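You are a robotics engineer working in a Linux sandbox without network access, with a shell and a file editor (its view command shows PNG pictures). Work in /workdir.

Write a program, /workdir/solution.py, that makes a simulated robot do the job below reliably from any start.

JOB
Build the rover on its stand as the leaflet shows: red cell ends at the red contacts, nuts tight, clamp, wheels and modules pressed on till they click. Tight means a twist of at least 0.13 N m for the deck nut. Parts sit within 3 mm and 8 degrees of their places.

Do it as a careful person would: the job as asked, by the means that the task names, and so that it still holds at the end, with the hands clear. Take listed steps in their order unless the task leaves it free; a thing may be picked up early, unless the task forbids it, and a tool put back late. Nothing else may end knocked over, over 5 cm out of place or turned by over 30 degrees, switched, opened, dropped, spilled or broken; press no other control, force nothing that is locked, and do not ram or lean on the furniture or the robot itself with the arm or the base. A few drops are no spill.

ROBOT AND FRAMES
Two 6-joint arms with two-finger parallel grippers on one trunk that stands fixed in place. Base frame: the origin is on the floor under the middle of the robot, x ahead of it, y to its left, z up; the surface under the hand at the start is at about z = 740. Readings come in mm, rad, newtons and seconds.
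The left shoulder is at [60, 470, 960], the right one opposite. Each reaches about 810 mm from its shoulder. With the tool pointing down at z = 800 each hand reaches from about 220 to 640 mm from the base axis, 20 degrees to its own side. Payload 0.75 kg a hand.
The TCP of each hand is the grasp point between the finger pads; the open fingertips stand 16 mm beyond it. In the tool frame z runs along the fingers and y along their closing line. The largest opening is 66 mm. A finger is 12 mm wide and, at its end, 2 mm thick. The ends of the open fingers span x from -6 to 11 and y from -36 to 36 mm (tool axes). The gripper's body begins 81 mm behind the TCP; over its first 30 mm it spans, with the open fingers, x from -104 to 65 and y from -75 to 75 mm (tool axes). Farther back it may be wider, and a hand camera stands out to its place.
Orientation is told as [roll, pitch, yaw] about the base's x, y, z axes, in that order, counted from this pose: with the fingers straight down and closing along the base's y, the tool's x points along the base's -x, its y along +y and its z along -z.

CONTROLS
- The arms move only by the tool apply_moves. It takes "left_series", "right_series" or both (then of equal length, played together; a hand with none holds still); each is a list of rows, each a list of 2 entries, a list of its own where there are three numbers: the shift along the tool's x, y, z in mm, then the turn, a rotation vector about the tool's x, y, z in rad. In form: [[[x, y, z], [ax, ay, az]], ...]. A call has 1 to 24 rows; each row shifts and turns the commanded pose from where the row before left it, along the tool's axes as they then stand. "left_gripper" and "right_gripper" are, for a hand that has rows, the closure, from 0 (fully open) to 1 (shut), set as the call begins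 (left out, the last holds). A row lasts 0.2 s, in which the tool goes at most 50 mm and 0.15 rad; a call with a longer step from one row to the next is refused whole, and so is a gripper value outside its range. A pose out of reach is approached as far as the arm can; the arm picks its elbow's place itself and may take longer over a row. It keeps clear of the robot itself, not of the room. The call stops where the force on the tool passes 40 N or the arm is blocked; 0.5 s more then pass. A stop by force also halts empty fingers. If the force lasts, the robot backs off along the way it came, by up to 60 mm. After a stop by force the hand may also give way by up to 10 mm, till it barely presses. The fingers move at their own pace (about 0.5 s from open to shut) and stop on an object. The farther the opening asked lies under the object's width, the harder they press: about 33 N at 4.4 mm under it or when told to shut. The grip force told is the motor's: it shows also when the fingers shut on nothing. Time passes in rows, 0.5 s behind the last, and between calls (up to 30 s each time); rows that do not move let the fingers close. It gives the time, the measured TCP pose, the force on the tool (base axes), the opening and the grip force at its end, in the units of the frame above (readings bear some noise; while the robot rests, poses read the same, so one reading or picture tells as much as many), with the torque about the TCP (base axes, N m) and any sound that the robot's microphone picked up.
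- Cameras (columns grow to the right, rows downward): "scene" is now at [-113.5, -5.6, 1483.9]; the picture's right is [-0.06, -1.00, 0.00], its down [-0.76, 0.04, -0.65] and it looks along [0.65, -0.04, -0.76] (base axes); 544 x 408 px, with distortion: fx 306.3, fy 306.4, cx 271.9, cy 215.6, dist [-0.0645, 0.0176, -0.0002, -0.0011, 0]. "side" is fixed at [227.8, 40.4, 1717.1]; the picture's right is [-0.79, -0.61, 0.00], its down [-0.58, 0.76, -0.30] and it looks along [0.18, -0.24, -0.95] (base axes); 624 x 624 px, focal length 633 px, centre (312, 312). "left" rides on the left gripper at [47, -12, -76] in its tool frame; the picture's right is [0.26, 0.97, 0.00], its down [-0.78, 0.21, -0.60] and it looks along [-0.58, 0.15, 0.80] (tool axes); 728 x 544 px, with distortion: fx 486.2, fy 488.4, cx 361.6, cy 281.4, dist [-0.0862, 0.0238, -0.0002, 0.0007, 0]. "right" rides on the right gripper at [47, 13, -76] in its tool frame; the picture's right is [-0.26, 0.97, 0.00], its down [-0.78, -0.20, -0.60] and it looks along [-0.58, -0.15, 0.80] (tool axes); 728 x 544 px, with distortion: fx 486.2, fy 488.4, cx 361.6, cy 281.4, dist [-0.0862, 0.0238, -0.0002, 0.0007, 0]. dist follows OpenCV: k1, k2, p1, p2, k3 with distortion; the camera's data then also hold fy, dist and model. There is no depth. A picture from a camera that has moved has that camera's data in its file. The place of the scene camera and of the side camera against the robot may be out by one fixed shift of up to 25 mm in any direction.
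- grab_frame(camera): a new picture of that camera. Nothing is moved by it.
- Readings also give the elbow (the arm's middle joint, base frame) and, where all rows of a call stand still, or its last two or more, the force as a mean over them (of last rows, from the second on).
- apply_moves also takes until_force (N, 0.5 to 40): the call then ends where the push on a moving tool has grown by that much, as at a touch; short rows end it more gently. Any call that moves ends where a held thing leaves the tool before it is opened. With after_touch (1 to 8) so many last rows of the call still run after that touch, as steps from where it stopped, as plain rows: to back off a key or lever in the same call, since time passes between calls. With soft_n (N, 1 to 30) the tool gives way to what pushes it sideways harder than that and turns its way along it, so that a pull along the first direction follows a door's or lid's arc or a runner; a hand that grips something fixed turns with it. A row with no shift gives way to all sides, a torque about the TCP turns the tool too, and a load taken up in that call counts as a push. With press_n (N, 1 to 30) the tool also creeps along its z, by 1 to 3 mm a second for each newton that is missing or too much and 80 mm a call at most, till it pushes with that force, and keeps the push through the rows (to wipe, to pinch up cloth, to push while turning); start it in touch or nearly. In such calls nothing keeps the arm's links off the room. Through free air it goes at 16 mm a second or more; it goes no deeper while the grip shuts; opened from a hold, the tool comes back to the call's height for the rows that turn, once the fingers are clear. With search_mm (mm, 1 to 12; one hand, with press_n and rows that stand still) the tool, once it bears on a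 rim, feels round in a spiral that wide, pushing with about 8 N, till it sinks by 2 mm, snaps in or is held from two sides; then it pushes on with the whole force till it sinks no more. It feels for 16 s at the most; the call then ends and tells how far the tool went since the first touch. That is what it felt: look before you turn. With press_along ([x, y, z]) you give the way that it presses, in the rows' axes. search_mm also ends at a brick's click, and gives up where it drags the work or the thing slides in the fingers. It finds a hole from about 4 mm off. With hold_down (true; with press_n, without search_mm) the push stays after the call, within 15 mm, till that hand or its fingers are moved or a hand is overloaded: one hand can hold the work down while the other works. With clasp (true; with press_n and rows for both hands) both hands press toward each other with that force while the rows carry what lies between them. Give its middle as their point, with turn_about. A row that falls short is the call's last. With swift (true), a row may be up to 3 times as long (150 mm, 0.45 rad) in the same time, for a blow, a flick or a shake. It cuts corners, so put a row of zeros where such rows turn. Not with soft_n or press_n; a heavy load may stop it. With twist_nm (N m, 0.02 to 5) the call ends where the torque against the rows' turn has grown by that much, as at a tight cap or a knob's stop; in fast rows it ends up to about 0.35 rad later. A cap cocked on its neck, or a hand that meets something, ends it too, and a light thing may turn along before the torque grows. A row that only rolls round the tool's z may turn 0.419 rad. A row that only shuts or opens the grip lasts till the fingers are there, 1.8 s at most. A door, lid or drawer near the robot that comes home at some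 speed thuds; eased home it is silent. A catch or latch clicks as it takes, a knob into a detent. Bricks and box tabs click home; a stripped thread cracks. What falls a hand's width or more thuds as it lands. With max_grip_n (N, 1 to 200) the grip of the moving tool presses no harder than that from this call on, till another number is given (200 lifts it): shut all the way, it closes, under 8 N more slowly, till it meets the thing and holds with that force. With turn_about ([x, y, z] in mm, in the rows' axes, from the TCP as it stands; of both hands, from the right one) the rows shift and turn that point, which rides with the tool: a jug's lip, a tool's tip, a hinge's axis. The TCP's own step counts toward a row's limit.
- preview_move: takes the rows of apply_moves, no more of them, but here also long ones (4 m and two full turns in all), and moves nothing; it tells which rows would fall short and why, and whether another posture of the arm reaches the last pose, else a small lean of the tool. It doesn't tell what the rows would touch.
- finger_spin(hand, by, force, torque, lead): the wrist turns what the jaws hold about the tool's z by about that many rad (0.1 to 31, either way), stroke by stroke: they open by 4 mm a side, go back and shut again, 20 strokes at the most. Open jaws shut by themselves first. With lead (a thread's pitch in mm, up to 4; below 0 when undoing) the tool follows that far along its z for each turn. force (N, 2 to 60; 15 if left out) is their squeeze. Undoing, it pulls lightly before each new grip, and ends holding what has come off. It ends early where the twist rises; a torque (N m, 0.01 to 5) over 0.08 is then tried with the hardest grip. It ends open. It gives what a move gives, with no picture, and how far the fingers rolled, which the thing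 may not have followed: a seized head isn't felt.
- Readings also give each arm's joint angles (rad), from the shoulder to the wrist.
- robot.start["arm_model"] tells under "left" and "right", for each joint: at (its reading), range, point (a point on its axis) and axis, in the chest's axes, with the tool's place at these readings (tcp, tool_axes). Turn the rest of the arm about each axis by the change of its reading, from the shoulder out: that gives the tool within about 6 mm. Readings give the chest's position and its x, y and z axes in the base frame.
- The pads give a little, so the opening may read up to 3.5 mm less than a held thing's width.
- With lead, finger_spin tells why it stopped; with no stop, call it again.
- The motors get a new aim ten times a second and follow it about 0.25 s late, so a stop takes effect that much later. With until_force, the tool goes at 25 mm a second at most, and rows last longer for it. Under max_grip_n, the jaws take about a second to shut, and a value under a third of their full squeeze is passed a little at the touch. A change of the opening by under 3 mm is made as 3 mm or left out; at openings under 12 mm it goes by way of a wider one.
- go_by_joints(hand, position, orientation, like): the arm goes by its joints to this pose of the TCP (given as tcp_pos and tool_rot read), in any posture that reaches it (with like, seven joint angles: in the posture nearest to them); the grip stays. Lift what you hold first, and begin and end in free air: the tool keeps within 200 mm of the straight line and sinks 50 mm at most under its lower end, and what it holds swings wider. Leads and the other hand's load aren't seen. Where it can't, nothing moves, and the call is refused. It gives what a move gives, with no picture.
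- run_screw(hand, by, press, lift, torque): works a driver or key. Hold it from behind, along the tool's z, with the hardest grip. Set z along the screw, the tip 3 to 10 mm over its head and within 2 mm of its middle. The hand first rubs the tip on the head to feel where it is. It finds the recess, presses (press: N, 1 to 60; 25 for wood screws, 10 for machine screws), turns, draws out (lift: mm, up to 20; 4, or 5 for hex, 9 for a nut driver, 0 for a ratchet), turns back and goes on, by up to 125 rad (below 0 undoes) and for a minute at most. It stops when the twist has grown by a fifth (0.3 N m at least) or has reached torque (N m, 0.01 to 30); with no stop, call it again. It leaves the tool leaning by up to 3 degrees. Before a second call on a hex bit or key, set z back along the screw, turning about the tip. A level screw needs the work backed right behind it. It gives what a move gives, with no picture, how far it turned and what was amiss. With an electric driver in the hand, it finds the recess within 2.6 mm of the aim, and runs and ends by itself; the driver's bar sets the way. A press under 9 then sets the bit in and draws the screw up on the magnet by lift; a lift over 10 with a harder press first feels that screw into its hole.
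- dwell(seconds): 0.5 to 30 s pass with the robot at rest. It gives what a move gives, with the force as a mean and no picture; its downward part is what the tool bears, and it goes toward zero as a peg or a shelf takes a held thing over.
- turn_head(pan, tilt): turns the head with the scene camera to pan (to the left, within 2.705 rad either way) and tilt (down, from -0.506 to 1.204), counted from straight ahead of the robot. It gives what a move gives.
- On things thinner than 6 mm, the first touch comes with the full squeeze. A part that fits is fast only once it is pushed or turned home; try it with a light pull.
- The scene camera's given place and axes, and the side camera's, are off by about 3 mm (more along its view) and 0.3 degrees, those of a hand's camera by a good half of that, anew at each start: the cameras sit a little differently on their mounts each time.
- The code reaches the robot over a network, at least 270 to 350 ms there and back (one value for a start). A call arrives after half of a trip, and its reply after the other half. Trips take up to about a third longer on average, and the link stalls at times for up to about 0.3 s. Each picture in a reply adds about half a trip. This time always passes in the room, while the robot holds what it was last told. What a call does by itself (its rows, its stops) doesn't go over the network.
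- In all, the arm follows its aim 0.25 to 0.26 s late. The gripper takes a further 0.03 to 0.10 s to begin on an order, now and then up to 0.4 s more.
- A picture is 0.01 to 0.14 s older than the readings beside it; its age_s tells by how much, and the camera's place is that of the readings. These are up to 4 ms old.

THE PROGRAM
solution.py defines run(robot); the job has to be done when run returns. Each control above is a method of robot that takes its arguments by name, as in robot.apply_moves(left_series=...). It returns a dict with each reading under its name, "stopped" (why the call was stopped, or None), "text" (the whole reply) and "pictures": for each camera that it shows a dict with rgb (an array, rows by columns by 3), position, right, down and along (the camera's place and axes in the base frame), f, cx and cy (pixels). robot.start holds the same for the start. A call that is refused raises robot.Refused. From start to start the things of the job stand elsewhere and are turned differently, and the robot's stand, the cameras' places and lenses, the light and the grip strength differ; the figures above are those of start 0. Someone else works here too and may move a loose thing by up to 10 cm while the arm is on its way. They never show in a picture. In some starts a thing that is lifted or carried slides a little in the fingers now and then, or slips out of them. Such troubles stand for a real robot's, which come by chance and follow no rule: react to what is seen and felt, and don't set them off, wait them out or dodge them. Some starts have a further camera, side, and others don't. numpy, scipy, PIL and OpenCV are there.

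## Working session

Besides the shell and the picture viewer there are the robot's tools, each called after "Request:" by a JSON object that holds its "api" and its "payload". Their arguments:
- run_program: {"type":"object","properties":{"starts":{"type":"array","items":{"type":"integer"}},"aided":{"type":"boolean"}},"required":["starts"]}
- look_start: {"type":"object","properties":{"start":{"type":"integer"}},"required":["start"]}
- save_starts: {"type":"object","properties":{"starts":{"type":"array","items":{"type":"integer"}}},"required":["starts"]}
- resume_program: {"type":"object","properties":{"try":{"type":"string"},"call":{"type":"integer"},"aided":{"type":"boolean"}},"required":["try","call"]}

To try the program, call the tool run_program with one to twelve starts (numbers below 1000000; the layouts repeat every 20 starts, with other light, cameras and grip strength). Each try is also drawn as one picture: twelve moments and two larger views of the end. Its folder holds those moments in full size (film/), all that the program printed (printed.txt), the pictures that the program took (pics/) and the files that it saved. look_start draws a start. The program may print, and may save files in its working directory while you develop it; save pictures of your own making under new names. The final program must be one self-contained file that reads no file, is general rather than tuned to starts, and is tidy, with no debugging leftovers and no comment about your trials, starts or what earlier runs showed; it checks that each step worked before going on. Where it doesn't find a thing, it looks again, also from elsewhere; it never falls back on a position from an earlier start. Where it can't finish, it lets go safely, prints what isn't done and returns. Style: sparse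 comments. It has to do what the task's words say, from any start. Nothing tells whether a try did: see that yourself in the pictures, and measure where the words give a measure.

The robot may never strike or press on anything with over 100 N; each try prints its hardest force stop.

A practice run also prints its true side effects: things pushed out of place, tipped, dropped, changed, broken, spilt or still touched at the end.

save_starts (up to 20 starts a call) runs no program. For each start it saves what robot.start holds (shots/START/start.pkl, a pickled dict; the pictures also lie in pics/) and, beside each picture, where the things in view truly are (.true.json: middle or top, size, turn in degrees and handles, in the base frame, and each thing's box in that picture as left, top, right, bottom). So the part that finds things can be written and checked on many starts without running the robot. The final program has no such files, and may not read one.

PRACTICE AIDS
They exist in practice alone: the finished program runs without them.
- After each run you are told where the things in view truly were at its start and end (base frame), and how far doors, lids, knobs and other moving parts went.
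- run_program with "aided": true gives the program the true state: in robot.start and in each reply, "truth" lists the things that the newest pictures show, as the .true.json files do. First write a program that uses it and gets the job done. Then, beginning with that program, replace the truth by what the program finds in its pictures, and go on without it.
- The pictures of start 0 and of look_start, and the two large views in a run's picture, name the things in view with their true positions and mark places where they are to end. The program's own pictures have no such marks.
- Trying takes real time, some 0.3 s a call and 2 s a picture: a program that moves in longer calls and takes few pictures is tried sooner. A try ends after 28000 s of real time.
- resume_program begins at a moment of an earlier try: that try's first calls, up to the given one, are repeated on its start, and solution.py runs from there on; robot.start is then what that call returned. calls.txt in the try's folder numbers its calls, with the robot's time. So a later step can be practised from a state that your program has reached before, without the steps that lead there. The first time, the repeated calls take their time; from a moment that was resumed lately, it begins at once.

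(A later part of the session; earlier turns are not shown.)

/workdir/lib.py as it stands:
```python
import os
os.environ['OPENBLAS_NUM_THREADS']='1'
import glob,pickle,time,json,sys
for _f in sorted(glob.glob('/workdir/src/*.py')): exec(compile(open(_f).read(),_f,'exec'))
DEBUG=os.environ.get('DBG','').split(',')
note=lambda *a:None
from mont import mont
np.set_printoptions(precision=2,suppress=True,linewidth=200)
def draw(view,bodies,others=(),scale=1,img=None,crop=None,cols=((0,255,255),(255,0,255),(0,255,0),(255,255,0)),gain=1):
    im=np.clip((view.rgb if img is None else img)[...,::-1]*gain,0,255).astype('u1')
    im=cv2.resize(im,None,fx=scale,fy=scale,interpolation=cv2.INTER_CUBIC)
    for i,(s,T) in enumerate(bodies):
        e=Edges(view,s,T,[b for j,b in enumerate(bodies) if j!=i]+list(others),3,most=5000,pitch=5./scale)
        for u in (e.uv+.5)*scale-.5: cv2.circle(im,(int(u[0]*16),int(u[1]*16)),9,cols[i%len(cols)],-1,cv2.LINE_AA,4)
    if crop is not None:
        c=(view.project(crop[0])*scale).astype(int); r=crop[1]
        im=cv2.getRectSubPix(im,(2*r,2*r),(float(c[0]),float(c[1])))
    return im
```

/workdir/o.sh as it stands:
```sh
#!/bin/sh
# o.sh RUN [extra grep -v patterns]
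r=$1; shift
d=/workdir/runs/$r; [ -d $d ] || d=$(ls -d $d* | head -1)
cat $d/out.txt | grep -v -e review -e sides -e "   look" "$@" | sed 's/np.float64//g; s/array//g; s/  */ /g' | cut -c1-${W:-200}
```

```bash
cd /workdir && W=190 ./o.sh 028_start10 -e " to " | head -150
```

```text
 68 deck 0.70 [ 22.05 275.34 14.79] [0. 0. 1.]
 68 motor 0.79 [ 0.83 -139.97 11.01] [ 0. -0. 1.]
 68 motor 0.65 [ 0.94 140.08 10.96] [-0. 0. -1.]
 68 cell 1.01 [105.17 150.15 9.01] [ 1. -0. 0.]
 68 cell 0.94 [ 65.12 150.22 9.05] [ 1. -0. -0.]
 68 controller 0.86 [-164.17 274.48 5.7 ] [-0. -0. 1.]
 68 driver 0.98 [-101.08 215.32 13.66] [-0. 0. 1.]
 68 wheel 0.70 [-89.04 142.22 25.83] [1. 0. 0.]
 68 wheel 0.55 [ -89.02 -142.16 25.84] [1. 0.01 0. ]
 68 range sensor 0.76 [ -5.73 -424.2 4.1 ] [ 1. -0. -0.]
 68 clamp 0.67 [ 72.16 -115.14 4.81] [ 0. -0. 1.]
 68 spacer 0.91 [ 42.76 -359.22 9.02] [-0. -0. 1.]
 68 spacer 0.91 [ 106.22 -261.38 16.98] [-0. -0. 1.]
 68 spacer 0.85 [ -41.07 -322.43 17. ] [-0. -0. 1.]
 68 spacer 0.77 [-106.06 -193.25 16.98] [-0. -0. 1.]
 68 nut 0.63 [ -36.07 -275.45 8.81] [0.02 0.04 1. ]
 68 nut 0.63 [ -47.02 -199.26 8.93] [-0.02 -0.05 1. ]
 68 nut 0.61 [-111.99 -338.55 9.34] [0.04 0.02 1. ]
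 68 nut 0.57 [ -89.02 -243.29 9.05] [ 0.05 -0.02 1. ]
 68 sounder 0.39 [ 91.03 -312.49 11.44] [0. 0. 1.]
 68 missing []
 68 == saved s call 68 real 149 cpu 33
 68 overreach 84
 68 plan controller left True ((0.29049951635669435), 0) 0.0 [-0.31 -0.14 -0.94] [-0.31 -0.14 -0.94] [-105. 288. 13.5] [6.52 0. 7.27]
 78 at grasp [-0.02 -0.03 0.31 0.01 -0. 0. ] [-1.4 0.1 1.9]
 79 width 50.8 52
 82 load 186 0.66 0.68 [ 0.79 0.68 -0.05 -0.19 -0.11 -0.07] [ 0.92 0.67 -0.28 0.18 0.82 0.13]
100 at grasp [-0.27 0.21 0.67 -0. -0. -0. ] [-4.7 2.8 0.9]
101 width 3.6 4.7
102 haul 2.5 [-0.77 0.07 0.6 ] [-0. -0. -0.] [-3. 2.1 -1.3] 3.6
103 haul 5.0 [-1.2 -0.31 0.72] [-0. -0. -0.] [ 3.8 -2.2 -1.7] 3.6
104 haul 7.5 [-0.95 -0.01 1.16] [-0.01 -0.01 -0.01] [ 8.7 -5. -2.2] 3.6
105 haul 10.0 [-0.98 0.75 1.11] [-0.01 -0. -0.01] [12.7 -7.4 -2.6] 3.6
106 haul 12.5 [-0.92 1.14 1.1 ] [-0.01 0. -0.02] [16.7 -9.3 -3.9] 3.6
107 haul 15.0 [-1.36 1.37 1.87] [-0.01 0. -0.02] [14.5 -7.9 -6.1] 3.6
108 haul 17.5 [-1.7 1.59 2. ] [-0. 0.01 -0.03] [ 22.3 -13.9 -2.5] 3.6
109 haul 20.0 [-3.6 2.89 1.9 ] [-0.01 0.01 -0.03] [ 22.2 -12.5 -2.7] 3.6
110 haul 22.5 [-4.24 3.39 2. ] [-0.01 0.01 -0.03] [ 24.6 -15. -3. ] 3.6
111 haul 25.0 [-5.86 4.12 2.12] [-0.02 0. -0.03] [19.8 -9.9 -0.9] 3.6
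112 haul 25.0 [-8.74 5.47 1.99] [-0.03 0. -0.03] [ 23.5 -12. -1.3] 3.7
113 haul 27.5 [-9.6 6.04 2.07] [-0.03 -0. -0.04] [ 20.5 -10.3 -1. ] 3.7
114 haul 27.5 [-12.47 7.31 1.75] [-0.03 -0. -0.04] [ 26.2 -12.3 -2.2] 3.7
115 haul 30.0 [-12.7 7.36 1.86] [-0.03 -0. -0.04] [ 24.2 -11.2 -2.3] 3.8
116 haul 30.0 [-15.65 8.48 2.37] [-0.05 -0.01 -0.04] [21.3 -7.4 -2. ] 3.8
117 haul 32.5 [-15.77 8.49 2.52] [-0.05 -0.01 -0.05] [ 25.8 -10.4 -1.8] 3.8
126 hauled None [15.31 -7.26 0. 0. 0. -0. ] [15.31 -7.26 0. 0. 0. -0. ] [15.72 -7.12 0. 0. 0. -0. ]
136 at grasp [ 0.01 0.05 -0.08 -0. 0. -0. ] [-3.6 3.5 1.8]
137 width 3.6 4.7
138 haul 2.5 [ 0.07 -0.15 0.11] [ 0. 0. -0.] [ 2.7 -1.5 0.7] 3.6
139 haul 5.0 [-0.28 -0.04 0.22] [-0. -0. -0.] [ 0.7 0.4 -2.2] 3.6
140 haul 7.5 [0.02 1.15 0.66] [-0.01 -0. -0.01] [ 7.1 -3.1 -2.3] 3.6
141 haul 10.0 [0.08 1.44 2.08] [-0.01 -0. -0.02] [10.3 -5.3 -5.1] 3.6
142 haul 12.5 [0. 1.46 1.75] [-0. 0. -0.03] [ 16.9 -11.8 -4.5] 3.6
143 haul 15.0 [-0.16 1.64 1.72] [-0. 0.01 -0.03] [ 20.4 -13.1 0. ] 3.6
144 haul 17.5 [-0.56 1.86 1.55] [-0. 0.01 -0.03] [ 22.7 -15.9 1.3] 3.6
145 haul 20.0 [-0.85 1.89 1.38] [-0. 0.02 -0.03] [13.9 -5.8 0.3] 3.6
146 haul 22.5 [-2.15 2.61 1.64] [-0.01 0.01 -0.03] [ 21.8 -13.1 0.7] 3.6
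147 haul 25.0 [-3.8 3.44 2.33] [-0.02 0.01 -0.03] [ 21.8 -11.4 -0.5] 3.6
148 haul 27.5 [-4.3 3.36 2.33] [-0.02 0.01 -0.03] [ 24.7 -12.9 -2.3] 3.6
149 haul 27.5 [-7.47 4.91 1.83] [-0.03 0.01 -0.03] [ 25.7 -13.5 -2.1] 3.7
150 haul 30.0 [-8.51 5.7 2.18] [-0.03 0. -0.03] [ 23.3 -11.6 -2.1] 3.7
151 haul 32.5 [-10.05 6.11 2.54] [-0.04 0. -0.04] [ 25.2 -13.2 -3.1] 3.7
160 hauled None [11.24 -5.23 0. 0. 0. -0. ] [ 26.54 -12.5 0. 0. 0. -0. ] [ 26.78 -12.35 0. 0. 0. -0. ]
170 at grasp [-0.39 -0.15 -0.38 0.01 0.01 0. ] [-4.4 4.1 0.9]
171 width 3.6 4.7
172 haul 2.5 [ 0.01 -0.21 -0.09] [-0. -0. 0.] [ 3.3 -3.2 -0.9] 3.6
173 haul 5.0 [-0.25 0.15 0.09] [-0. -0. 0.] [ 3.1 -1.8 -2.4] 3.6
174 haul 7.5 [-0.21 0.85 1.13] [-0.01 -0.01 -0.01] [ 6.8 -3.8 -4.1] 3.6
175 haul 10.0 [-0.14 0.9 1.21] [-0. 0. -0.01] [13.6 -9. -4.3] 3.6
176 haul 12.5 [-0.49 1.17 1.42] [-0. 0.01 -0.02] [ 15.8 -10.9 -3.6] 3.6
177 haul 15.0 [-0.79 1.45 1.56] [-0. 0.01 -0.02] [ 17.6 -11.5 0.1] 3.6
178 haul 17.5 [-0.91 1.61 1.57] [ 0. 0.01 -0.02] [ 23.1 -14.2 -0.3] 3.6
179 haul 17.5 [-3.05 3.3 1.8 ] [-0.01 0.01 -0.03] [ 18.8 -11.7 0.1] 3.6
180 haul 20.0 [-3.32 3.48 2.07] [-0.01 0.01 -0.03] [ 19.7 -10.2 0.7] 3.6
181 haul 22.5 [-4.64 4.06 2.07] [-0.01 0.01 -0.03] [ 24.8 -13.5 -2.1] 3.6
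182 haul 22.5 [-7.61 5.66 1.99] [-0.02 0. -0.03] [ 20. -10.1 -1.5] 3.6
183 haul 25.0 [-8.97 6.19 2.14] [-0.02 0. -0.03] [ 23.5 -13.1 -2.3] 3.7
184 haul 27.5 [-10.76 7.19 1.82] [-0.02 0. -0.03] [ 25.2 -12.1 -1.8] 3.6
185 haul 30.0 [-12.13 8.01 1.98] [-0.03 0. -0.03] [ 25.4 -11.5 -0.7] 3.7
186 haul 32.5 [-14.04 8.65 2. ] [-0.03 -0. -0.03] [ 25.4 -11.1 -0.3] 3.8
195 hauled None [14.85 -7.74 0. 0. 0. 0. ] [ 41.4 -20.23 0. 0. 0. -0. ] [ 41.67 -20.15 0. 0. 0. -0. ]
205 at grasp [ 0.33 0.23 -0.76 -0. 0. -0. ] [-3.4 3.4 1.4]
206 width 3.6 4.7
207 haul 2.5 [ 0.08 -0.2 0.13] [ 0. 0. -0.] [ 3.4 -2.5 1.2] 3.6
208 haul 5.0 [-0.38 0.12 0.1 ] [-0. 0. 0.] [ 5.5 -3.2 1.7] 3.6
209 haul 7.5 [-0.02 0.9 0.55] [-0. 0. -0.01] [ 6.5 -1.9 -1.9] 3.6
210 haul 10.0 [0.05 1.4 1.21] [-0.01 -0. -0.01] [ 9.7 -4.5 -2.7] 3.6
211 haul 12.5 [-0.03 1. 1.86] [-0.01 -0. -0.02] [ 9.1 -5. 0.9] 3.6
212 haul 15.0 [-0.23 1.19 1.69] [-0.01 0.01 -0.02] [ 19.1 -12.4 -3.3] 3.6
213 haul 17.5 [-0.32 1.19 1.81] [-0.01 0.01 -0.02] [ 19.4 -11.8 -3. ] 3.6
214 haul 20.0 [-1.09 1.79 1.96] [-0.01 0.01 -0.03] [ 22.5 -12.6 -4. ] 3.6
215 haul 22.5 [-2.68 2.64 1.75] [-0.02 0.01 -0.03] [ 21.7 -14. -3. ] 3.6
216 haul 25.0 [-4.57 3.66 1.6 ] [-0.02 0.01 -0.03] [ 23.6 -13.7 -1.2] 3.6
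217 haul 25.0 [-7.62 5.39 1.9 ] [-0.03 0. -0.03] [ 22.6 -12.9 -0.9] 3.7
218 haul 27.5 [-8.79 6.08 2.01] [-0.03 0. -0.03] [ 24.7 -14.3 -2.2] 3.7
219 haul 27.5 [-11.16 6.99 1.92] [-0.03 0. -0.04] [ 26. -12.2 -0.3] 3.8
220 haul 27.5 [-13.95 8.26 1.62] [-0.04 0. -0.04] [ 24.6 -13.6 -0.6] 3.8
221 haul 30.0 [-14.79 8.7 1.51] [-0.04 -0. -0.04] [ 22. -10.1 -1.2] 3.8
222 haul 32.5 [-16.18 9.12 1.79] [-0.04 -0.01 -0.05] [23.9 -9.2 -2.1] 3.8
231 hauled None [16.88 -8.27 0. 0. 0. -0. ] [ 58.27 -28.52 0. 0. 0. -0. ] [ 58.84 -28.23 0. 0. 0. -0. ]
241 at grasp [-0.04 -0.79 0.16 -0. 0. 0. ] [-3.1 3.5 1.1]
242 width 3.6 4.7
243 haul 2.5 [-0.66 -0.21 0.23] [-0. -0. -0.] [ 0.2 0.4 -1.3] 3.6
244 haul 5.0 [-0.65 0.14 0.99] [-0.01 -0. -0. ] [ 5.3 -3.6 -3. ] 3.6
245 haul 7.5 [-0.59 0.49 0.62] [-0.01 -0. -0. ] [ 9.5 -5.1 -3.9] 3.6
246 haul 10.0 [-0.59 0.57 1.05] [-0.01 -0. -0.01] [10.3 -5.9 -4.5] 3.6
247 haul 12.5 [-0.7 0.64 2.08] [-0.01 -0. -0.02] [15.3 -9.3 -6.8] 3.6
248 haul 15.0 [-0.69 0.6 2.05] [-0.01 0. -0.02] [ 18.7 -12.2 -3. ] 3.6
249 haul 17.5 [-0.9 0.86 1.8 ] [-0.01 0.01 -0.02] [ 21.5 -14.7 -3.3] 3.6
250 haul 17.5 [-3.01 2.48 2.22] [-0.02 0. -0.03] [ 19.5 -13.5 -3.5] 3.6
251 haul 20.0 [-3. 2.57 2.08] [-0.02 0.01 -0.03] [ 21.8 -14.5 -2.8] 3.6
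252 haul 22.5 [-4.44 3.06 1.73] [-0.02 0.01 -0.03] [ 21.6 -12.4 -3. ] 3.6
253 haul 25.0 [-6.27 3.98 1.59] [-0.02 0.01 -0.03] [ 23.6 -13.2 -2.9] 3.6
254 haul 25.0 [-9.03 5.51 1.47] [-0.03 0. -0.03] [20.5 -9.2 -0.9] 3.7
255 haul 27.5 [-9.46 5.64 1.75] [-0.03 -0. -0.03] [ 21.7 -12.3 -2.9] 3.7
256 haul 30.0 [-10.61 5.88 1.92] [-0.04 -0. -0.04] [ 23.8 -10.9 -2.7] 3.7
257 haul 30.0 [-12.78 7.01 2.35] [-0.05 -0.01 -0.04] [ 22.7 -10.5 -2.1] 3.8
258 haul 32.5 [-13.83 7.35 2.42] [-0.05 -0.01 -0.04] [20.8 -8.4 -1.5] 3.8
267 hauled None [13.48 -6.83 0. 0. 0. -0. ] [ 71.74 -35.37 0. 0. 0. -0. ] [ 72.47 -34.88 0. 0. 0. -0. ]
267 == saved h call 267 real 320 cpu 42
267 plan motor right False ((9.211947851630288), 1) 0.0 [ 0.5 0. -0.87] [ 0.47 -0.17 -0.87] [ -1. -104. 11.] [-19.86 0. 14.51]
271 TROUBLE the motor lay otherwise
271 plan motor right False ((9.221392193237893), 1) 0.0 [ 0.5 0.01 -0.87] [ 0.47 -0.17 -0.87] [ -1. -104. 11.] [-19.86 0. 14.51]
280 at grasp [ 0.47 -0.51 -0.42 -0. 0. 0. ] [-2.2 -2.5 1. ]
281 width 18.8 20
284 load 89 0.64 0.62 [ 0.67 -0.69 0.44 0.31 1.17 0.24] [ 0.6 -0.76 0.89 -0.62 0.35 1.09]
293 plan motor left True ((4.909881680311944), 0) 0.0 [ 0.47 -0.17 -0.87] [ 0.5 0. -0.87] [ 43.65 -39.46 35.1 ] [-22.36 0. 18.84]
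300 TROUBLE the motor lay otherwise
300 plan motor right False ((9.231266858039369), 1) 0.0 [ 0.34 -0.1 -0.94] [ 0.32 -0.12 -0.94] [ -1. -104. 11.] [-18.52 0. 15.77]
313 at grasp [ 0.4 -0.05 -0.64 0.01 -0. 0. ] [-1.1 -1. -1.2]
314 width 18.8 20
317 load 83 0.63 0.65 [ 0.34 -0.77 0.43 0.86 2.67 -1.02] [ 0.13 -0.84 1.2 -0.58 24.91 0.38]
326 plan motor left True ((4.802861813938218), 0) 0.0 [ 0.47 -0.17 -0.87] [ 0.5 0. -0.87] [ 43.72 -39.51 35.1 ] [-22.36 0. 18.84]
338 at grasp [-0.6 -0.25 -0.62 -0. 0. -0.01] [-1.8 2.8 0.2]
339 width 18.8 20
342 load 101 0.35 0.64 [ 1.06 0.92 0.42 -0.88 3.61 -0.04] [ 1.89 0.1 -0.74 -5.5 100.38 -0.92]
345 load 90 0.67 0.60 [-0.01 0.02 -0.02 -1.4 1.69 -0.48] [-0.11 0.07 0.2 -4.02 8.12 -0.17]
360 load 76 0.78 0.78 [-0.01 0. -0.01 -0.55 1.32 -0.47] [-0.06 -0.01 0.08 -1.95 8.57 -0.51]
368 load 76 0.79 0.79 [-0.01 0.02 -0.04 -0.54 1.36 -0.57] [-0.05 0.01 0.03 -1.83 7.18 -0.77]
377 load 76 0.79 0.79 [-0.06 0.04 -0. -0.92 0.06 -0.25] [-0.08 0.04 0.05 -2.9 2.12 -0.59]
379 load 90 0.65 0.59 [-0.05 0.07 -0.01 -2.08 0.09 -0.22] [-0.1 0.13 0.16 -5.46 -3.27 0.43]
382 load 90 0.66 0.59 [-0.05 0.07 -0.01 -1.79 0.42 -0.09] [-0.11 0.15 0.17 -4.65 -2.42 0.57]
396 load 76 0.79 0.79 [-0.04 0.07 -0.02 -0.79 0.94 -0.07] [-0.08 0.05 0.05 -2.7 7.49 0.26]
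403 load 76 0.79 0.79 [-0.02 0.08 -0.04 -0.71 0.53 -0.23] [-0.04 0.07 -0. -2.06 3.08 -0.43]
410 load 90 0.65 0.66 [ 0.01 0.09 -0.04 -1.28 1.04 -0.27] [-0.03 0.06 0.03 -5. 6.22 -0.51]
412 load 90 0.67 0.58 [ 0.02 0.08 -0.09 -1.67 1.69 -0.06] [-0.05 0.16 0.09 -4.25 3.59 0.9 ]
415 load 90 0.65 0.60 [ 0.02 0.09 -0.1 -1.35 1.79 -0.08] [-0.03 0.09 -0.02 -4.09 4.67 1.24]
429 load 76 0.80 0.80 [ 0.03 0.08 -0.11 -0.73 2.49 -0.31] [-0.01 0.06 -0.05 -2.11 11.92 0.1 ]
437 load 90 0.64 0.65 [ 0.07 0.11 -0.12 -1.31 2.49 -0.44] [ 0.02 0.07 -0.05 -4.25 13.57 -0.18]
437 seated False ((3.4351646342818505), ([0.75, 0.03, 0. ])) [ 1.9 -3.1 0.1]
```

View /workdir/runs/028_start10/film.png

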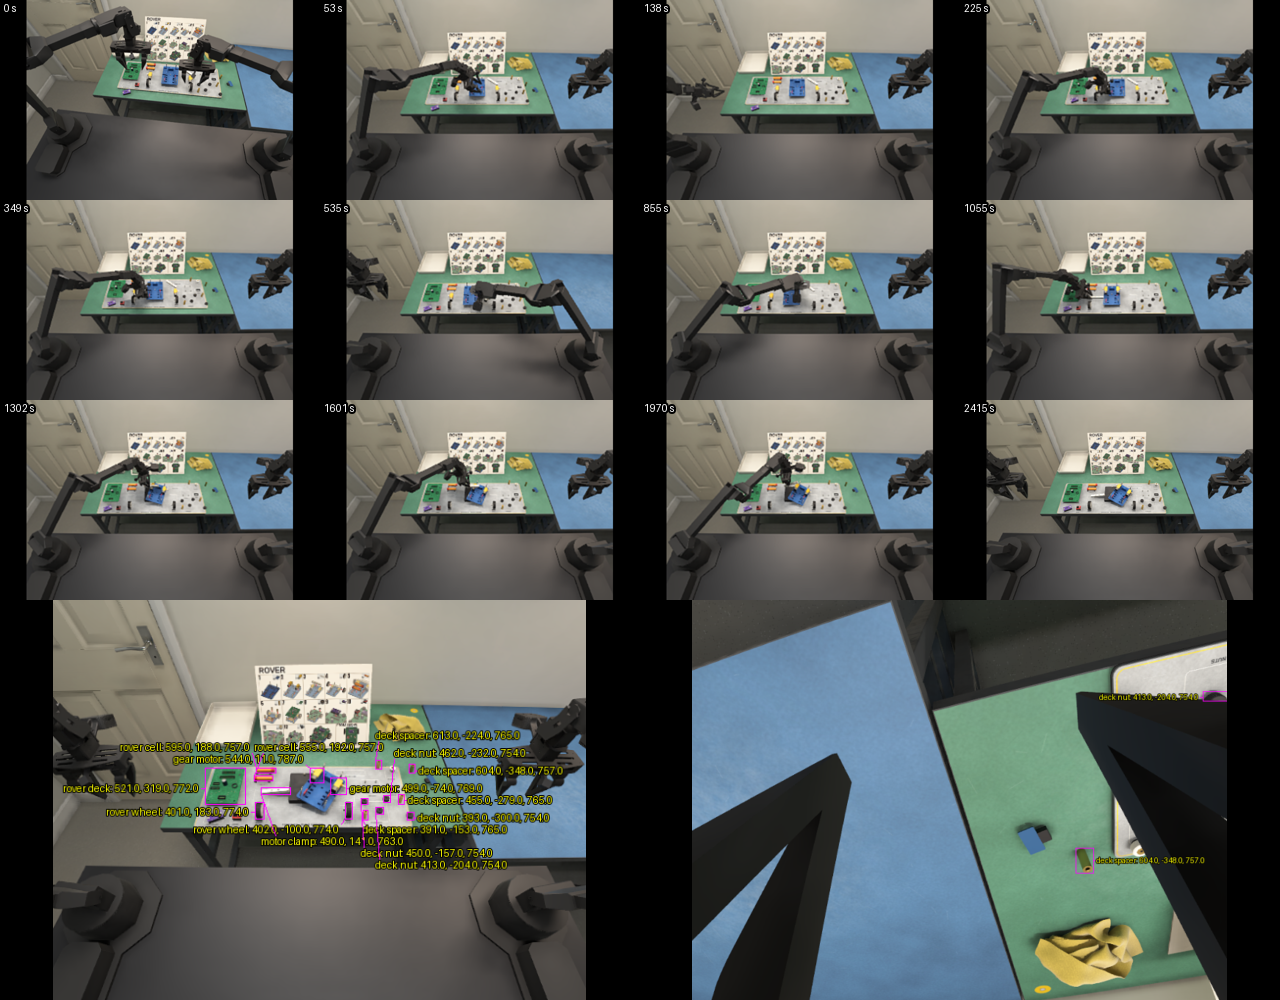

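```bash
cd /workdir && W=170 ./o.sh 028_start10 -e " to " -e " haul " | awk '$1>=437' | grep -v " load" | head -70; echo; W=170 ./o.sh 028_start10 | awk '$1>=345 && $1<=378'
```

```text
437 seated False ((3.4351646342818505), ([0.75, 0.03, 0. ])) [ 1.9 -3.1 0.1]
441 seated False ((2.6424552682663673), ([0.66, 0.02, 0. ])) [-1.6 1. 2.4]
453 plan motor left True ((6.829363986127058), 0) 0.0 [ 0.47 -0.17 -0.87] [ 0.5 0. -0.87] [ 44.06 -39.69 35.1 ] [-22.36 0. 18.84]
463 at grasp [ 0.48 0.3 -0.41 -0. 0. -0. ] [-5.1 6.8 1.4]
464 width 18.8 20
488 seated False ((2.0038567899409543), ([-0.2 , 0.23, 0. ])) [-1.2 0.9 0.1]
493 seated False ((2.2032347062298854), ([ 0.1 , -0.42, 0. ])) [-3.3 5. -0.4]
513 seated False ((-0.3531421792169631), ([ 0.5, -0.7, 0. ])) [ 1.8 -5.1 0.9]
517 inspect (179, (0.59), ([ 0.21, -0.46, 0.05, -3.19, -2.99, 4.46])) (178, (0.58), ([ 0.17, -0.42, 0.26, -5.09, -13.18, 3.4 ]))
517 DONE motor
517 == saved 0 call 517 real 519 cpu 65
517 plan motor left True ((1.746092849606846), 0) 0.0 [ 0.17 -0. -0.98] [ 0.17 -0. -0.98] [43.87 39.53 35.1 ] [-17.51 0. -19.73]
526 at grasp [ 0.21 0.03 -0.19 0. -0.01 0.01] [-2. 1.2 1. ]
527 width 18.8 20
560 seated False ((1.0480781635374967), ([-0.6 , 0.18, 0. ])) [-0.6 0.9 -0.3]
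564 inspect (118, (0.73), ([-0.41, -0.26, 0.07, -1.52, 2.96, 1.06])) (118, (0.59), ([ -0.34, -0.21, 0.16, -11.1 , 15.65, -2.87]))
564 DONE motor
564 == saved 1 call 564 real 552 cpu 69
564 plan clamp right False ((18.698489963269015), 2) 0.0 [ 0.23 0.25 -0.94] [ 0.3 -0.17 -0.94] [ 15. -136. 5.] [ -0. -22.23 -12.97]
568 TROUBLE the clamp lay otherwise
568 plan clamp right False ((19.298757897301957), 2) 0.0 [ 0.36 0.35 -0.87] [ 0.43 -0.25 -0.87] [ 15. -136. 5.] [ -0. 44.36 -11.34]
578 at grasp [ 0.03 0.03 -0.04 0.01 -0. -0. ] [-1.4 -1.2 0.5]
579 width 12.8 14.1
592 plan clamp left False ((11.93917951707444), 1) 0.0 [ 0.43 -0.25 -0.87] [-0. -0.5 -0.87] [ -9. 104. 5.] [ 0. -44.36 11.34]
604 at grasp [-0.03 -0.39 -0.51 0. 0. -0. ] [-5.4 7.2 1.7]
605 width 12.8 14.1
618 plan clamp left True ((2.6772824302989706), 0) 0.0 [-0. -0.5 -0.87] [ 0.01 -0.5 -0.87] [43.56 0.22 51.11] [ 0. -24.36 11.34]
627 at grasp [ 0.72 -0.34 0.31 0. -0. 0. ] [-3.3 1.6 1.5]
628 width 13.1 14.1
737 plan clamp left True ((4.587463620427378), 0) 0.0 [-0. -0.34 -0.94] [ 0. -0.34 -0.94] [43.56 0.22 51.11] [ 0. -16.03 -15.22]
748 at grasp [ 0.01 -0.27 -1.52 -0. -0. -0.01] [-1.5 1.4 1.6]
749 width 13.3 14.1
856 plan clamp left True ((4.538613310570058), 0) 0.0 [-0. -0.34 -0.94] [ 0. -0.34 -0.94] [43.56 0.22 51.11] [ 0. -22.23 12.97]
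866 at grasp [ 0.64 -0.51 -0.3 0. -0. -0. ] [-4. 2.3 1.8]
867 width 13.2 14.1
975 plan clamp left True ((6.336699187739582), 0) 0.0 [-0. -0.5 -0.87] [ 0.01 -0.5 -0.87] [43.56 0.22 51.11] [ 0. -24.36 11.34]
984 at grasp [ 0.44 0.06 0.1 0. 0. -0. ] [-3.6 1.8 1.2]
985 width 13.2 14.1
1094 plan clamp left True ((6.498443208219582), 0) 0.0 [-0. -0.5 -0.87] [ 0.01 -0.5 -0.87] [43.56 0.22 51.11] [ -0. -18.64 14.64]
1104 at grasp [ 0.33 -0.19 0.39 -0. 0.01 -0.01] [-0.4 0.4 -2.1]
1105 width 13.1 14.1
1194 seated False ((-1.0422791721375617), ([-1.34, 2.62, 0. ])) [ 1. -0.1 -0.2]
1200 seated False ((15.209859143082546), ([-8.08, 4.75, 0. ])) [ 5.3 -5.4 -1.9]
1212 plan clamp left True ((8.314765857580154), 0) 0.0 [-0. -0.34 -0.94] [ 0. -0.34 -0.94] [43.56 0.22 51.11] [ 0. -22.23 12.97]
1223 at grasp [-0.22 0.74 -0.68 -0. -0. 0. ] [ 0.7 0. -0.6]
1224 width 13.3 14.1
1241 seated False ((-8.895607821595839), ([1.61, 4.28, 0. ])) [ 2.5 -0.8 0.2]
1243 seated False ((-9.706763735764063), ([2.6, 4.3, 0. ])) [ 5.8 -3.6 0.7]
1259 seated False ((-10.063517312420238), ([0.06, 5.77, 0. ])) [ 3.7 -2.6 -0.7]
1261 seated False ((-10.173950040928425), ([-1.15, 6.7 , 0. ])) [-3.5 1.9 -1.3]
1277 seated False ((-7.3076274040893665), ([-2.99, 3.6 , 0. ])) [-2.8 2.4 -1.3]
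1279 seated False ((-7.019319550431014), ([-2.84, 3.61, 0. ])) [ 3.1 -1.7 -1.5]
1291 plan clamp left True ((3.8917307486073676), 0) 0.0 [-0.01 0.31 -0.95] [ 0.01 -0.5 -0.87] [43.56 0.22 51.11] [ -0. -3.64 -11.34]
1302 at grasp [-0.06 -0.32 -0.69 -0.01 0. 0. ] [-5.8 5.6 1.7]
1303 width 13.4 14.1
1412 plan clamp left True ((7.564787039615158), 0) 0.0 [-0.01 -0.5 -0.87] [ 0.01 -0.5 -0.87] [43.56 0.22 51.11] [-0. 17.64 12.91]
1415 TROUBLE the clamp lay otherwise
1415 plan clamp left True ((5.384841402154816), 0) 0.0 [ 0.03 0.31 -0.95] [ 0.01 -0.5 -0.87] [43.56 0.22 51.11] [ 0. 4.64 -14.64]
1427 at grasp [ 0.16 -0.44 -1.19 0. 0. 0. ] [-5.1 3.6 1.8]
1428 width 12.8 14.1
1450 seated False ((-8.263836259089494), ([-0.13, 1.41, 0. ])) [ 4.7 -2.7 3.2]
1452 seated False ((-5.972526318617547), ([0.35, 2.94, 0. ])) [ 5.7 -4.3 -0.1]
1454 awkward [inf] [0.49]
1466 GAVE UP the clamp could not be fitted

345 load 90 0.67 0.60 [-0.01 0.02 -0.02 -1.4 1.69 -0.48] [-0.11 0.07 0.2 -4.02 8.12 -0.17]
346 to 17.0 0.0 16.22 [-0.41 -0.08 0. ] [-5.2 7.6 0.2]
347 to 14.7 0.0 13.85 [-0.2 -0.56 0. ] [-6.4 7.7 0.7]
348 to 12.5 0.0 13.67 [-0.2 -0.59 0. ] [ 4.4 -5.1 -0.2]
349 to 10.0 0.0 13.10 [ 0.74 -1.45 0. ] [-1.7 1.5 0.5]
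350 to 11.1 0.0 11.50 [ 0.44 -1.04 0. ] [-2.5 4.5 0.6]
351 to 9.5 0.0 10.99 [ 0.32 -0.99 0. ] [-4.2 6.9 1.2]
352 to 9.5 0.7 7.34 [-0.18 -0.27 0. ] [-4.9 7.2 -0.9]
353 to 5.8 0.7 7.43 [-1.25 -0.38 0. ] [-4.9 7.2 0.1]
354 to 5.9 1.4 5.82 [ 1.27 -0.12 0. ] [-4.1 5.4 1.3]
355 to 4.3 1.4 4.03 [ 1.41 -0.95 0. ] [0. 0.7 1.4]
356 to 2.5 1.4 3.59 [ 1.5 -1.03 0. ] [ 5.6 -7.1 2. ]
357 to 2.1 2.1 6.57 [ 0.24 -0.29 0. ] [-2.6 5.2 0.2]
358 to 5.1 2.1 6.44 [-0.73 -1.36 0. ] [-1.4 3. 2.4]
359 to 4.9 2.1 6.47 [-0.5 -0.78 0. ] [ 6. -8.4 4.1]
360 load 76 0.78 0.78 [-0.01 0. -0.01 -0.55 1.32 -0.47] [-0.06 -0.01 0.08 -1.95 8.57 -0.51]
361 to 4.8 2.1 6.36 [ 0.38 -0.95 0. ] [ 3.1 -2.7 2.5]
362 to 4.9 2.1 6.41 [ 0.26 -0.06 0. ] [-4.6 5.7 -0.1]
363 to 4.9 2.1 5.72 [ 0.55 -0.01 0. ] [ 5.5 -6.4 0.5]
364 to 4.2 2.1 6.56 [-3.17 -1.32 0. ] [-2.2 4.4 1.6]
365 to 5.1 2.1 3.64 [ 1.61 -0.25 0. ] [-6.5 8. 1.9]
366 to 2.1 2.1 3.46 [ 1.66 -0.24 0. ] [ 0.2 -0.8 4.2]
367 to 2.0 2.1 6.52 [-1.23 -0.18 0. ] [-3.2 4.4 2. ]
368 load 76 0.79 0.79 [-0.01 0.02 -0.04 -0.54 1.36 -0.57] [-0.05 0.01 0.03 -1.83 7.18 -0.77]
369 to 4.7 2.1 3.79 [ 1.93 -1.8 0. ] [-6.7 9.3 1.7]
370 to 2.3 2.1 3.71 [ 1.32 -1.33 0. ] [-1.7 1.6 0.8]
371 to 2.2 2.1 6.54 [ 0.13 -0.05 0. ] [-3.6 4.8 2.1]
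372 to 5.0 2.1 6.22 [-1.26 -1.19 0. ] [ 0.6 -0.6 2.8]
373 to 4.7 2.1 6.35 [ 2.15 -0.13 0. ] [ 3.2 -5.6 -0.7]
374 to 4.8 2.1 4.12 [ 1.04 -0.03 0. ] [ 6.6 -6.6 -0.3]
375 to 2.6 2.1 4.29 [0.99 0.01 0. ] [ 3.3 -2.6 -1.4]
376 to 2.8 2.1 5.46 [ 0.91 -0.04 0. ] [-3.1 5.9 1. ]
377 load 76 0.79 0.79 [-0.06 0.04 -0. -0.92 0.06 -0.25] [-0.08 0.04 0.05 -2.9 2.12 -0.59]
```

```bash
cd /workdir && W=170 ./o.sh 028_start18 -e " to " -e " haul " | awk '$1>=70' | grep -v " load" | head -90
```

```text
 76 at grasp [ 0.03 0.52 0.35 -0. 0. 0. ] [-3.4 4.6 1.7]
 77 width 3.6 4.7
101 hauled None [14.99 -6.98 0. 0. 0. -0. ] [14.99 -6.98 0. 0. 0. -0. ] [14.86 -6.73 0. 0. 0. -0. ]
111 at grasp [ 0.74 0.16 0.17 0. -0. -0. ] [-3.8 3.4 1.1]
112 width 3.6 4.7
137 hauled None [12.74 -6.43 0. 0. 0. -0. ] [ 27.72 -13.42 0. 0. 0. -0. ] [ 27.62 -13. 0. 0. 0. -0. ]
147 at grasp [-0.06 0.1 0.1 -0. 0. -0. ] [-4.2 3.6 0.2]
148 width 3.6 4.7
172 hauled None [12.87 -6.09 0. 0. 0. -0. ] [ 40.59 -19.52 0. 0. 0. -0. ] [ 40.64 -19.48 0. 0. 0. -0. ]
184 at grasp [ 0.4 0.46 -0.75 -0. 0. 0.01] [-1.1 0.7 -0.5]
185 width 3.6 4.7
210 hauled None [13.5 -6.97 0. 0. 0. -0. ] [ 54.08 -26.51 0. 0. 0. -0. ] [ 54.26 -26.39 0. 0. 0. -0. ]
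220 at grasp [ 0.77 -0.03 0.08 0. 0. -0. ] [-3.6 2.8 1.1]
221 width 3.6 4.7
246 hauled None [14.96 -7.38 0. 0. 0. -0. ] [ 69.03 -33.9 0. 0. 0. -0. ] [ 69.05 -33.66 0. 0. 0. -0. ]
258 at grasp [ 0.2 0.61 -0.76 -0. 0. 0. ] [-1.3 2.1 -0.1]
259 width 3.6 4.7
283 hauled None [11.86 -5.72 0. 0. 0. -0. ] [ 80.87 -39.67 0. 0. 0. -0. ] [ 81.13 -39.2 0. 0. 0. -0. ]
283 == saved h call 283 real 323 cpu 38
283 plan motor right False ((8.978106228995564), 1) 0.0 [ 0.5 0. -0.87] [ 0.47 -0.17 -0.87] [ 15. -104. 11.] [-19.86 0. 14.51]
287 TROUBLE the motor lay otherwise
287 plan motor right False ((8.988681691469635), 1) 0.0 [ 0.5 0. -0.87] [ 0.47 -0.17 -0.87] [ 15. -104. 11.] [-19.86 0. 14.51]
298 at grasp [ 0.75 -0.27 0.65 0.01 0.01 0. ] [-0.9 -1. -1.2]
299 width 18.8 20
311 plan motor left True ((4.402996657987092), 0) 0.0 [ 0.47 -0.17 -0.87] [ 0.5 0. -0.87] [ 43.91 -39.82 35.1 ] [-22.36 0. 18.84]
322 at grasp [ 0.53 -0.46 -0.2 0.01 0. -0. ] [-3.9 6.4 1.6]
323 width 18.8 20
347 seated False ((2.328313876085268), ([ 0.51, -0.68, 0. ])) [ 1.2 -1.3 -1.4]
351 seated False ((0.3056135791760255), ([ 0.49, -0.74, 0. ])) [-2.7 3. -0.5]
355 inspect (130, (0.71), ([ 0.17, -0.31, 0.03, 1.16, -0.4 , 2.08])) (130, (0.71), ([ 0.16, -0.3 , 0.11, 2.16, -2.68, 2.02]))
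355 DONE motor
355 == saved 0 call 355 real 380 cpu 47
355 plan motor left True ((1.5004461999475058), 0) 0.0 [ 0.17 -0. -0.98] [ 0.17 0. -0.98] [43.88 39.8 35.1 ] [-17.51 0. -19.73]
366 at grasp [ 0.49 -0.05 -1.88 0. -0. -0. ] [-0.1 0.4 1.5]
367 width 18.8 20
385 seated False ((1.111863138142688), ([-0.68, -0.44, 0. ])) [-3.2 3.4 0.4]
389 inspect (141, (0.58), ([-0.29, 0.3 , 0.11, 3.3 , 2.19, -1.39])) (140, (0.56), ([-0.34, 0.31, 0.91, 17.9 , -3.8 , 0.06]))
389 DONE motor
389 == saved 1 call 389 real 404 cpu 51
389 plan clamp right False ((15.702403992770222), 1) -0.65 [-0.12 0.49 -0.87] [ 0. 0.5 -0.87] [ -9. -104. 29.1] [ -0. -44.36 -11.34]
393 TROUBLE the clamp lay otherwise
393 plan clamp right False ((16.20225528487474), 1) -0.65 [-0.11 0.49 -0.87] [-0. 0.5 -0.87] [ -9. -104. 29.1] [ 0. -44.36 11.34]
404 at grasp [ 0.18 -0.47 0.51 -0.01 0. -0. ] [-3.2 -1.3 -0.5]
405 width 12.9 14.1
417 plan clamp
417 plan clamp
419 TROUBLE the clamp was not where it should be
419 plan clamp
419 plan clamp
421 TROUBLE the clamp was not where it should be
421 plan clamp
421 plan clamp
423 TROUBLE the clamp was not where it should be
423 plan clamp
423 plan clamp
425 TROUBLE the clamp was not where it should be
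425 plan clamp
425 plan clamp
427 TROUBLE the clamp was not where it should be
427 plan clamp
427 plan clamp
429 TROUBLE the clamp was not where it should be
429 plan clamp right False ((8.659639147032594), 1) 0.0 [-0.4 0.48 -0.78] [-0. 0.34 -0.94] [ -9. -104. 29.1] [ 0. -39.15 4.51]
432 TROUBLE the clamp lay otherwise
432 plan clamp
432 plan clamp
436 TROUBLE the clamp was not where it should be
436 plan clamp
436 plan clamp
438 TROUBLE the clamp was not where it should be
438 plan clamp right False ((8.753285239181137), 1) 0.0 [-0.39 0.58 -0.71] [-0. 0.5 -0.87] [ -9. -104. 29.1] [ 0. -41.86 7.01]
441 TROUBLE the clamp lay otherwise
441 GAVE UP the clamp could not be fitted
```

```bash
cd /workdir && W=170 ./o.sh 028_start10 | awk '$1>=627 && $1<=680'; cat runs/028_start10/out.txt | awk '$1>=625 && $1<=680' | grep look
```

```text
627 at grasp [ 0.72 -0.34 0.31 0. -0. 0. ] [-3.3 1.6 1.5]
628 width 13.1 14.1
631 load 124 0.22 0.46 [ 0.16 0.64 -0.19 -0.55 2.19 -0.73] [ 2.11 0.74 1.07 -1.6 7.84 -3.04]
633 to 13.0 0.0 13.54 [ 0.77 -1.61 0. ] [ 0.7 -1. 1.7]
634 load 126 0.50 0.50 [ 0.01 0.05 -0. -0.65 -0.46 -0.14] [ 0.02 0.04 -0.02 -1.91 -2.08 -0.59]
635 to 10.5 0.0 12.50 [ 0.71 -1.06 0. ] [-3.9 2.6 4.7]
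636 to 8.2 0.0 12.74 [ 1.95 -1.84 0. ] [-2.2 1.3 6.8]
637 to 6.0 0.0 11.27 [ 2.79 -1.03 0. ] [-2.2 3.4 11.2]
638 to 3.5 0.0 11.26 [ 2.76 -1.34 0. ] [-2.8 3.1 10.9]
639 to 9.3 0.0 11.62 [ 1.98 -1.57 0. ] [ 2.4 -1.9 3. ]
640 to 10.1 0.7 11.58 [ 1.64 -1.4 0. ] [ 4.4 -2.9 2. ]
641 to 10.1 1.4 11.66 [ 1.33 -1.08 0. ] [ 4.6 -2.8 4.6]
642 to 10.2 2.1 11.57 [0.3 0.45 0. ] [ 5.9 -3.5 3.8]
643 to 10.1 2.1 11.56 [-0.3 -0.6 0. ] [-2.5 2.5 2.4]
644 to 10.1 2.1 11.23 [ 0.81 -0.7 0. ] [-5.7 2.3 5.4]
645 load 125 0.48 0.48 [ 0.04 0.05 -0.03 -1.15 1.82 0.56] [ 0.05 0.04 -0.08 -2.92 5.78 -0.11]
646 to 9.8 2.1 11.37 [ 0.73 -1.05 0. ] [-0.3 0.9 5. ]
647 to 9.9 2.1 11.80 [ 0.96 -1.38 0. ] [ 1.4 -1.1 2.4]
648 to 10.3 2.1 11.72 [-0.01 -0.01 0. ] [ 0.2 -0.2 1. ]
649 to 10.2 2.1 13.99 [-1.22 -4.99 0. ] [ 2.2 -2.5 -0.7]
650 to 12.5 2.1 11.41 [-1.72 -1.42 0. ] [ 0.3 -1.1 1.7]
651 to 9.9 2.1 11.11 [-0.82 -2.66 0. ] [-7.9 4.1 4.1]
652 to 9.6 2.1 11.22 [-0.37 -2.98 0. ] [ 3.7 -3.4 7.1]
653 load 125 0.53 0.54 [ 0.04 0.09 0.03 -1.44 2.3 0.52] [ 0.02 0.09 0.05 -4.25 8.09 -0.76]
654 to 9.5 2.1 11.10 [-0.51 -2.95 0. ] [-5.3 3.9 5. ]
655 to 9.6 2.1 11.46 [ 0.13 -0.09 0. ] [-3.2 0.6 0.1]
656 to 10.0 2.1 11.33 [-0.41 -1.97 0. ] [ 6.8 -3.5 1.9]
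657 to 9.8 2.1 11.42 [ 0.71 -2.44 0. ] [-8.4 5.3 6.2]
658 to 9.9 2.1 11.35 [ 0.97 -2.37 0. ] [ 5.9 -5.2 7.2]
659 to 9.9 2.1 11.42 [ 0.32 -2.3 0. ] [-4. 2.5 4.6]
660 load 125 0.49 0.50 [ 0.05 0.08 -0.01 -1.37 3.14 0.89] [ 0.05 0.06 -0.04 -3.23 11.58 0.12]
662 load 125 0.52 0.53 [ 0.05 0.07 0.05 -1.21 3.39 0.66] [ 0.03 0.07 0.06 -3.34 12.46 -0.61]
664 to 13.0 0.0 14.40 [ 0.58 -0.36 0. ] [ 1.2 -1. 1. ]
665 load 123 0.52 0.53 [ 0.05 0.08 0.05 -1.59 3.36 1.23] [ 0.03 0.07 0.07 -3.25 11.07 0.26]
666 to 10.5 0.0 12.41 [ 1.15 -0.58 0. ] [-6.3 5. 4.5]
667 to 8.2 0.0 11.16 [2.56 0.51 0. ] [0.7 1.2 8.8]
668 to 6.0 0.0 10.87 [ 3.27 -0.1 0. ] [-0.3 2.2 12.8]
669 to 3.5 0.0 10.48 [ 3.93 -0.77 0. ] [ 0.1 2.7 15.4]
670 to 8.5 0.0 10.81 [ 3.51 -0.54 0. ] [-4.1 4.5 3.7]
671 to 9.3 0.7 10.84 [ 3.43 -0.67 0. ] [0.3 0.7 3.9]
672 to 9.3 1.4 9.66 [1.14 1.99 0. ] [-2.9 1.9 3.3]
673 to 8.2 1.4 9.84 [ 2.64 -0.02 0. ] [-7.7 6.8 7.5]
674 to 8.3 2.1 9.28 [1.05 1.33 0. ] [ 6.5 -3.3 1.6]
675 to 7.8 2.1 9.35 [0.92 0.96 0. ] [2.3 0.9 4.8]
676 to 7.9 2.1 9.47 [1.02 0.87 0. ] [ 4.8 -3.2 3.6]
677 load 122 0.51 0.53 [ 0.04 0.11 0.03 -2.28 4.39 2.77] [ 0.02 0.07 0.02 -4.46 12.12 2.95]
678 to 8.2 2.1 9.61 [0.83 0.61 0. ] [ 4.3 -1.2 3.6]
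679 to 8.1 2.1 11.53 [ 1.3 -3.45 0. ] [-5.6 5.1 6.5]
680 to 10.0 2.1 9.21 [-0.68 2.22 0. ] [ 6.4 -4.8 1.1]
631     look 122 0.83 716 0.01 [-0.49 -0.26  0.01 -0.   -0.   10.9 ]
634     look 79 0.83 574 0.02 [-0.49 -0.26  0.01 -0.   -0.   10.9 ]
645     look 75 0.82 554 0.02 [-0.49 -0.26  0.01 -0.   -0.   10.9 ]
653     look 76 0.83 579 0.02 [-0.49 -0.26  0.01 -0.   -0.   10.9 ]
660     look 77 0.80 556 0.02 [-0.49 -0.26  0.01 -0.   -0.   10.9 ]
662     look 91 0.82 710 0.02 [-0.49 -0.26  0.01 -0.   -0.   10.9 ]
665     look 82 0.86 577 0.02 [-0.49 -0.26  0.01 -0.   -0.   10.9 ]
677     look 77 0.82 540 0.02 [-0.49 -0.26  0.01 -0.   -0.   10.9 ]
```

```bash
cd /workdir && cat runs/028_start10/out.txt | awk '$1>=560 && $1<=635' | grep -e look -e plan -e review| cut -c1-170; ./py show.py 028_start10 613 617 621 631 -c 2
```

```text
560     look 50 0.90 718 0.50 [-0.33 -0.06  0.01 -0.   -0.    8.59]
564     look 240 0.90 874 0.58 [-0.3  -0.2   0.01 -0.   -0.    8.87]
564 plan clamp right False (np.float64(18.698489963269015), 2) 0.0 [ 0.23  0.25 -0.94] [ 0.3  -0.17 -0.94] [  15. -136.    5.] [ -0.   -22.23 -12.97]
567     look 851 0.72 257 0.57 [-0.29 -0.44  0.01 -0.   -0.   10.23]
567 review clamp False 1.32 [-14.93   4.01  -0.18   0.     0.     0.06]
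568 plan clamp right False (np.float64(19.298757897301957), 2) 0.0 [ 0.36  0.35 -0.87] [ 0.43 -0.25 -0.87] [  15. -136.    5.] [ -0.    44.36 -11.34]
570     look 626 0.77 136 0.58 [-0.29 -0.5   0.01 -0.   -0.   10.22]
570 review clamp True 0.93 [ 0.01  0.01 -0.03  0.   -0.   -0.  ]
572     look 415 0.76 0 0.00 [-0.29 -0.5   0.01 -0.   -0.   10.22]
572 review clamp True 0.90 [-0.02 -0.01  0.    0.    0.    0.  ]
583     look 49 0.65 94 0.51 [-0.29 -0.42  0.01 -0.   -0.    9.03]
592     look 246 0.82 395 0.37 [-0.46 -0.26  0.01 -0.   -0.   11.49]
592 review clamp False 0.97 [ 1.04 -1.88  0.3  -0.   -0.01 -0.  ]
592 plan clamp left False (np.float64(11.93917951707444), 1) 0.0 [ 0.43 -0.25 -0.87] [-0.   -0.5  -0.87] [ -9. 104.   5.] [  0.   -44.36  11.34]
596     look 571 0.73 382 0.35 [-0.49 -0.19  0.01 -0.   -0.   11.88]
596 review clamp True 0.92 [-0.   -0.03 -0.13 -0.    0.01 -0.  ]
599     look 169 0.70 86 0.37 [-0.49 -0.26  0.01 -0.   -0.   10.9 ]
599 review clamp True 0.80 [ 0.03  0.06  0.04  0.   -0.01  0.  ]
609     look 211 0.66 0 0.00 [-0.49 -0.26  0.01 -0.   -0.   10.9 ]
618     look 341 0.77 0 0.00 [-0.49 -0.26  0.01 -0.   -0.   10.9 ]
618 review clamp True 0.89 [-0.33  0.7  -1.13 -0.   -0.01 -0.  ]
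618 plan clamp left True (np.float64(2.6772824302989706), 0) 0.0 [-0.   -0.5  -0.87] [ 0.01 -0.5  -0.87] [43.56  0.22 51.11] [  0.   -24.36  11.34]
620     look 508 0.74 0 0.00 [-0.49 -0.26  0.01 -0.   -0.   10.9 ]
620 review clamp True 1.12 [ 0.16  0.    0.02  0.   -0.03 -0.  ]
622     look 268 0.77 0 0.00 [-0.49 -0.26  0.01 -0.   -0.   10.9 ]
622 review clamp True 0.89 [-0.12  0.   -0.05 -0.    0.03 -0.  ]
631     look 122 0.83 716 0.01 [-0.49 -0.26  0.01 -0.   -0.   10.9 ]
634     look 79 0.83 574 0.02 [-0.49 -0.26  0.01 -0.   -0.   10.9 ]Traceback (most recent call last):
  File "/workdir/show.py", line 39, in <module>
    r=L[c]; v=view_of(r); B=[(MAT,ORIGIN),(CHASSIS,r.get('chassis',ORIGIN))]+([(KINDS[r['load'][0]].shape,r['load'][1])] if r['load'] else [])
      ~^^^
KeyError: 613
```

```bash
cd /workdir && ./py show.py 028_start10 583 592 596 631 -c 2; grep -n "" runs/028_start10/calls.txt | sed -n '598,612p' | cut -c1-200
```

```text
598:598 1022.8 s apply_moves
599:599 1023.2 s grab_frame
600:600 1025.3 s apply_moves
601:601 1026.5 s apply_moves
602:602 1028.0 s apply_moves
603:603 1029.3 s apply_moves
604:604 1030.5 s apply_moves
605:605 1032.4 s apply_moves
606:606 1034.6 s apply_moves
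607:607 1040.4 s apply_moves
608:608 1045.5 s apply_moves
609:609 1045.9 s grab_frame
610:610 1047.4 s apply_moves
611:611 1048.8 s apply_moves
612:612 1050.0 s apply_moves
```

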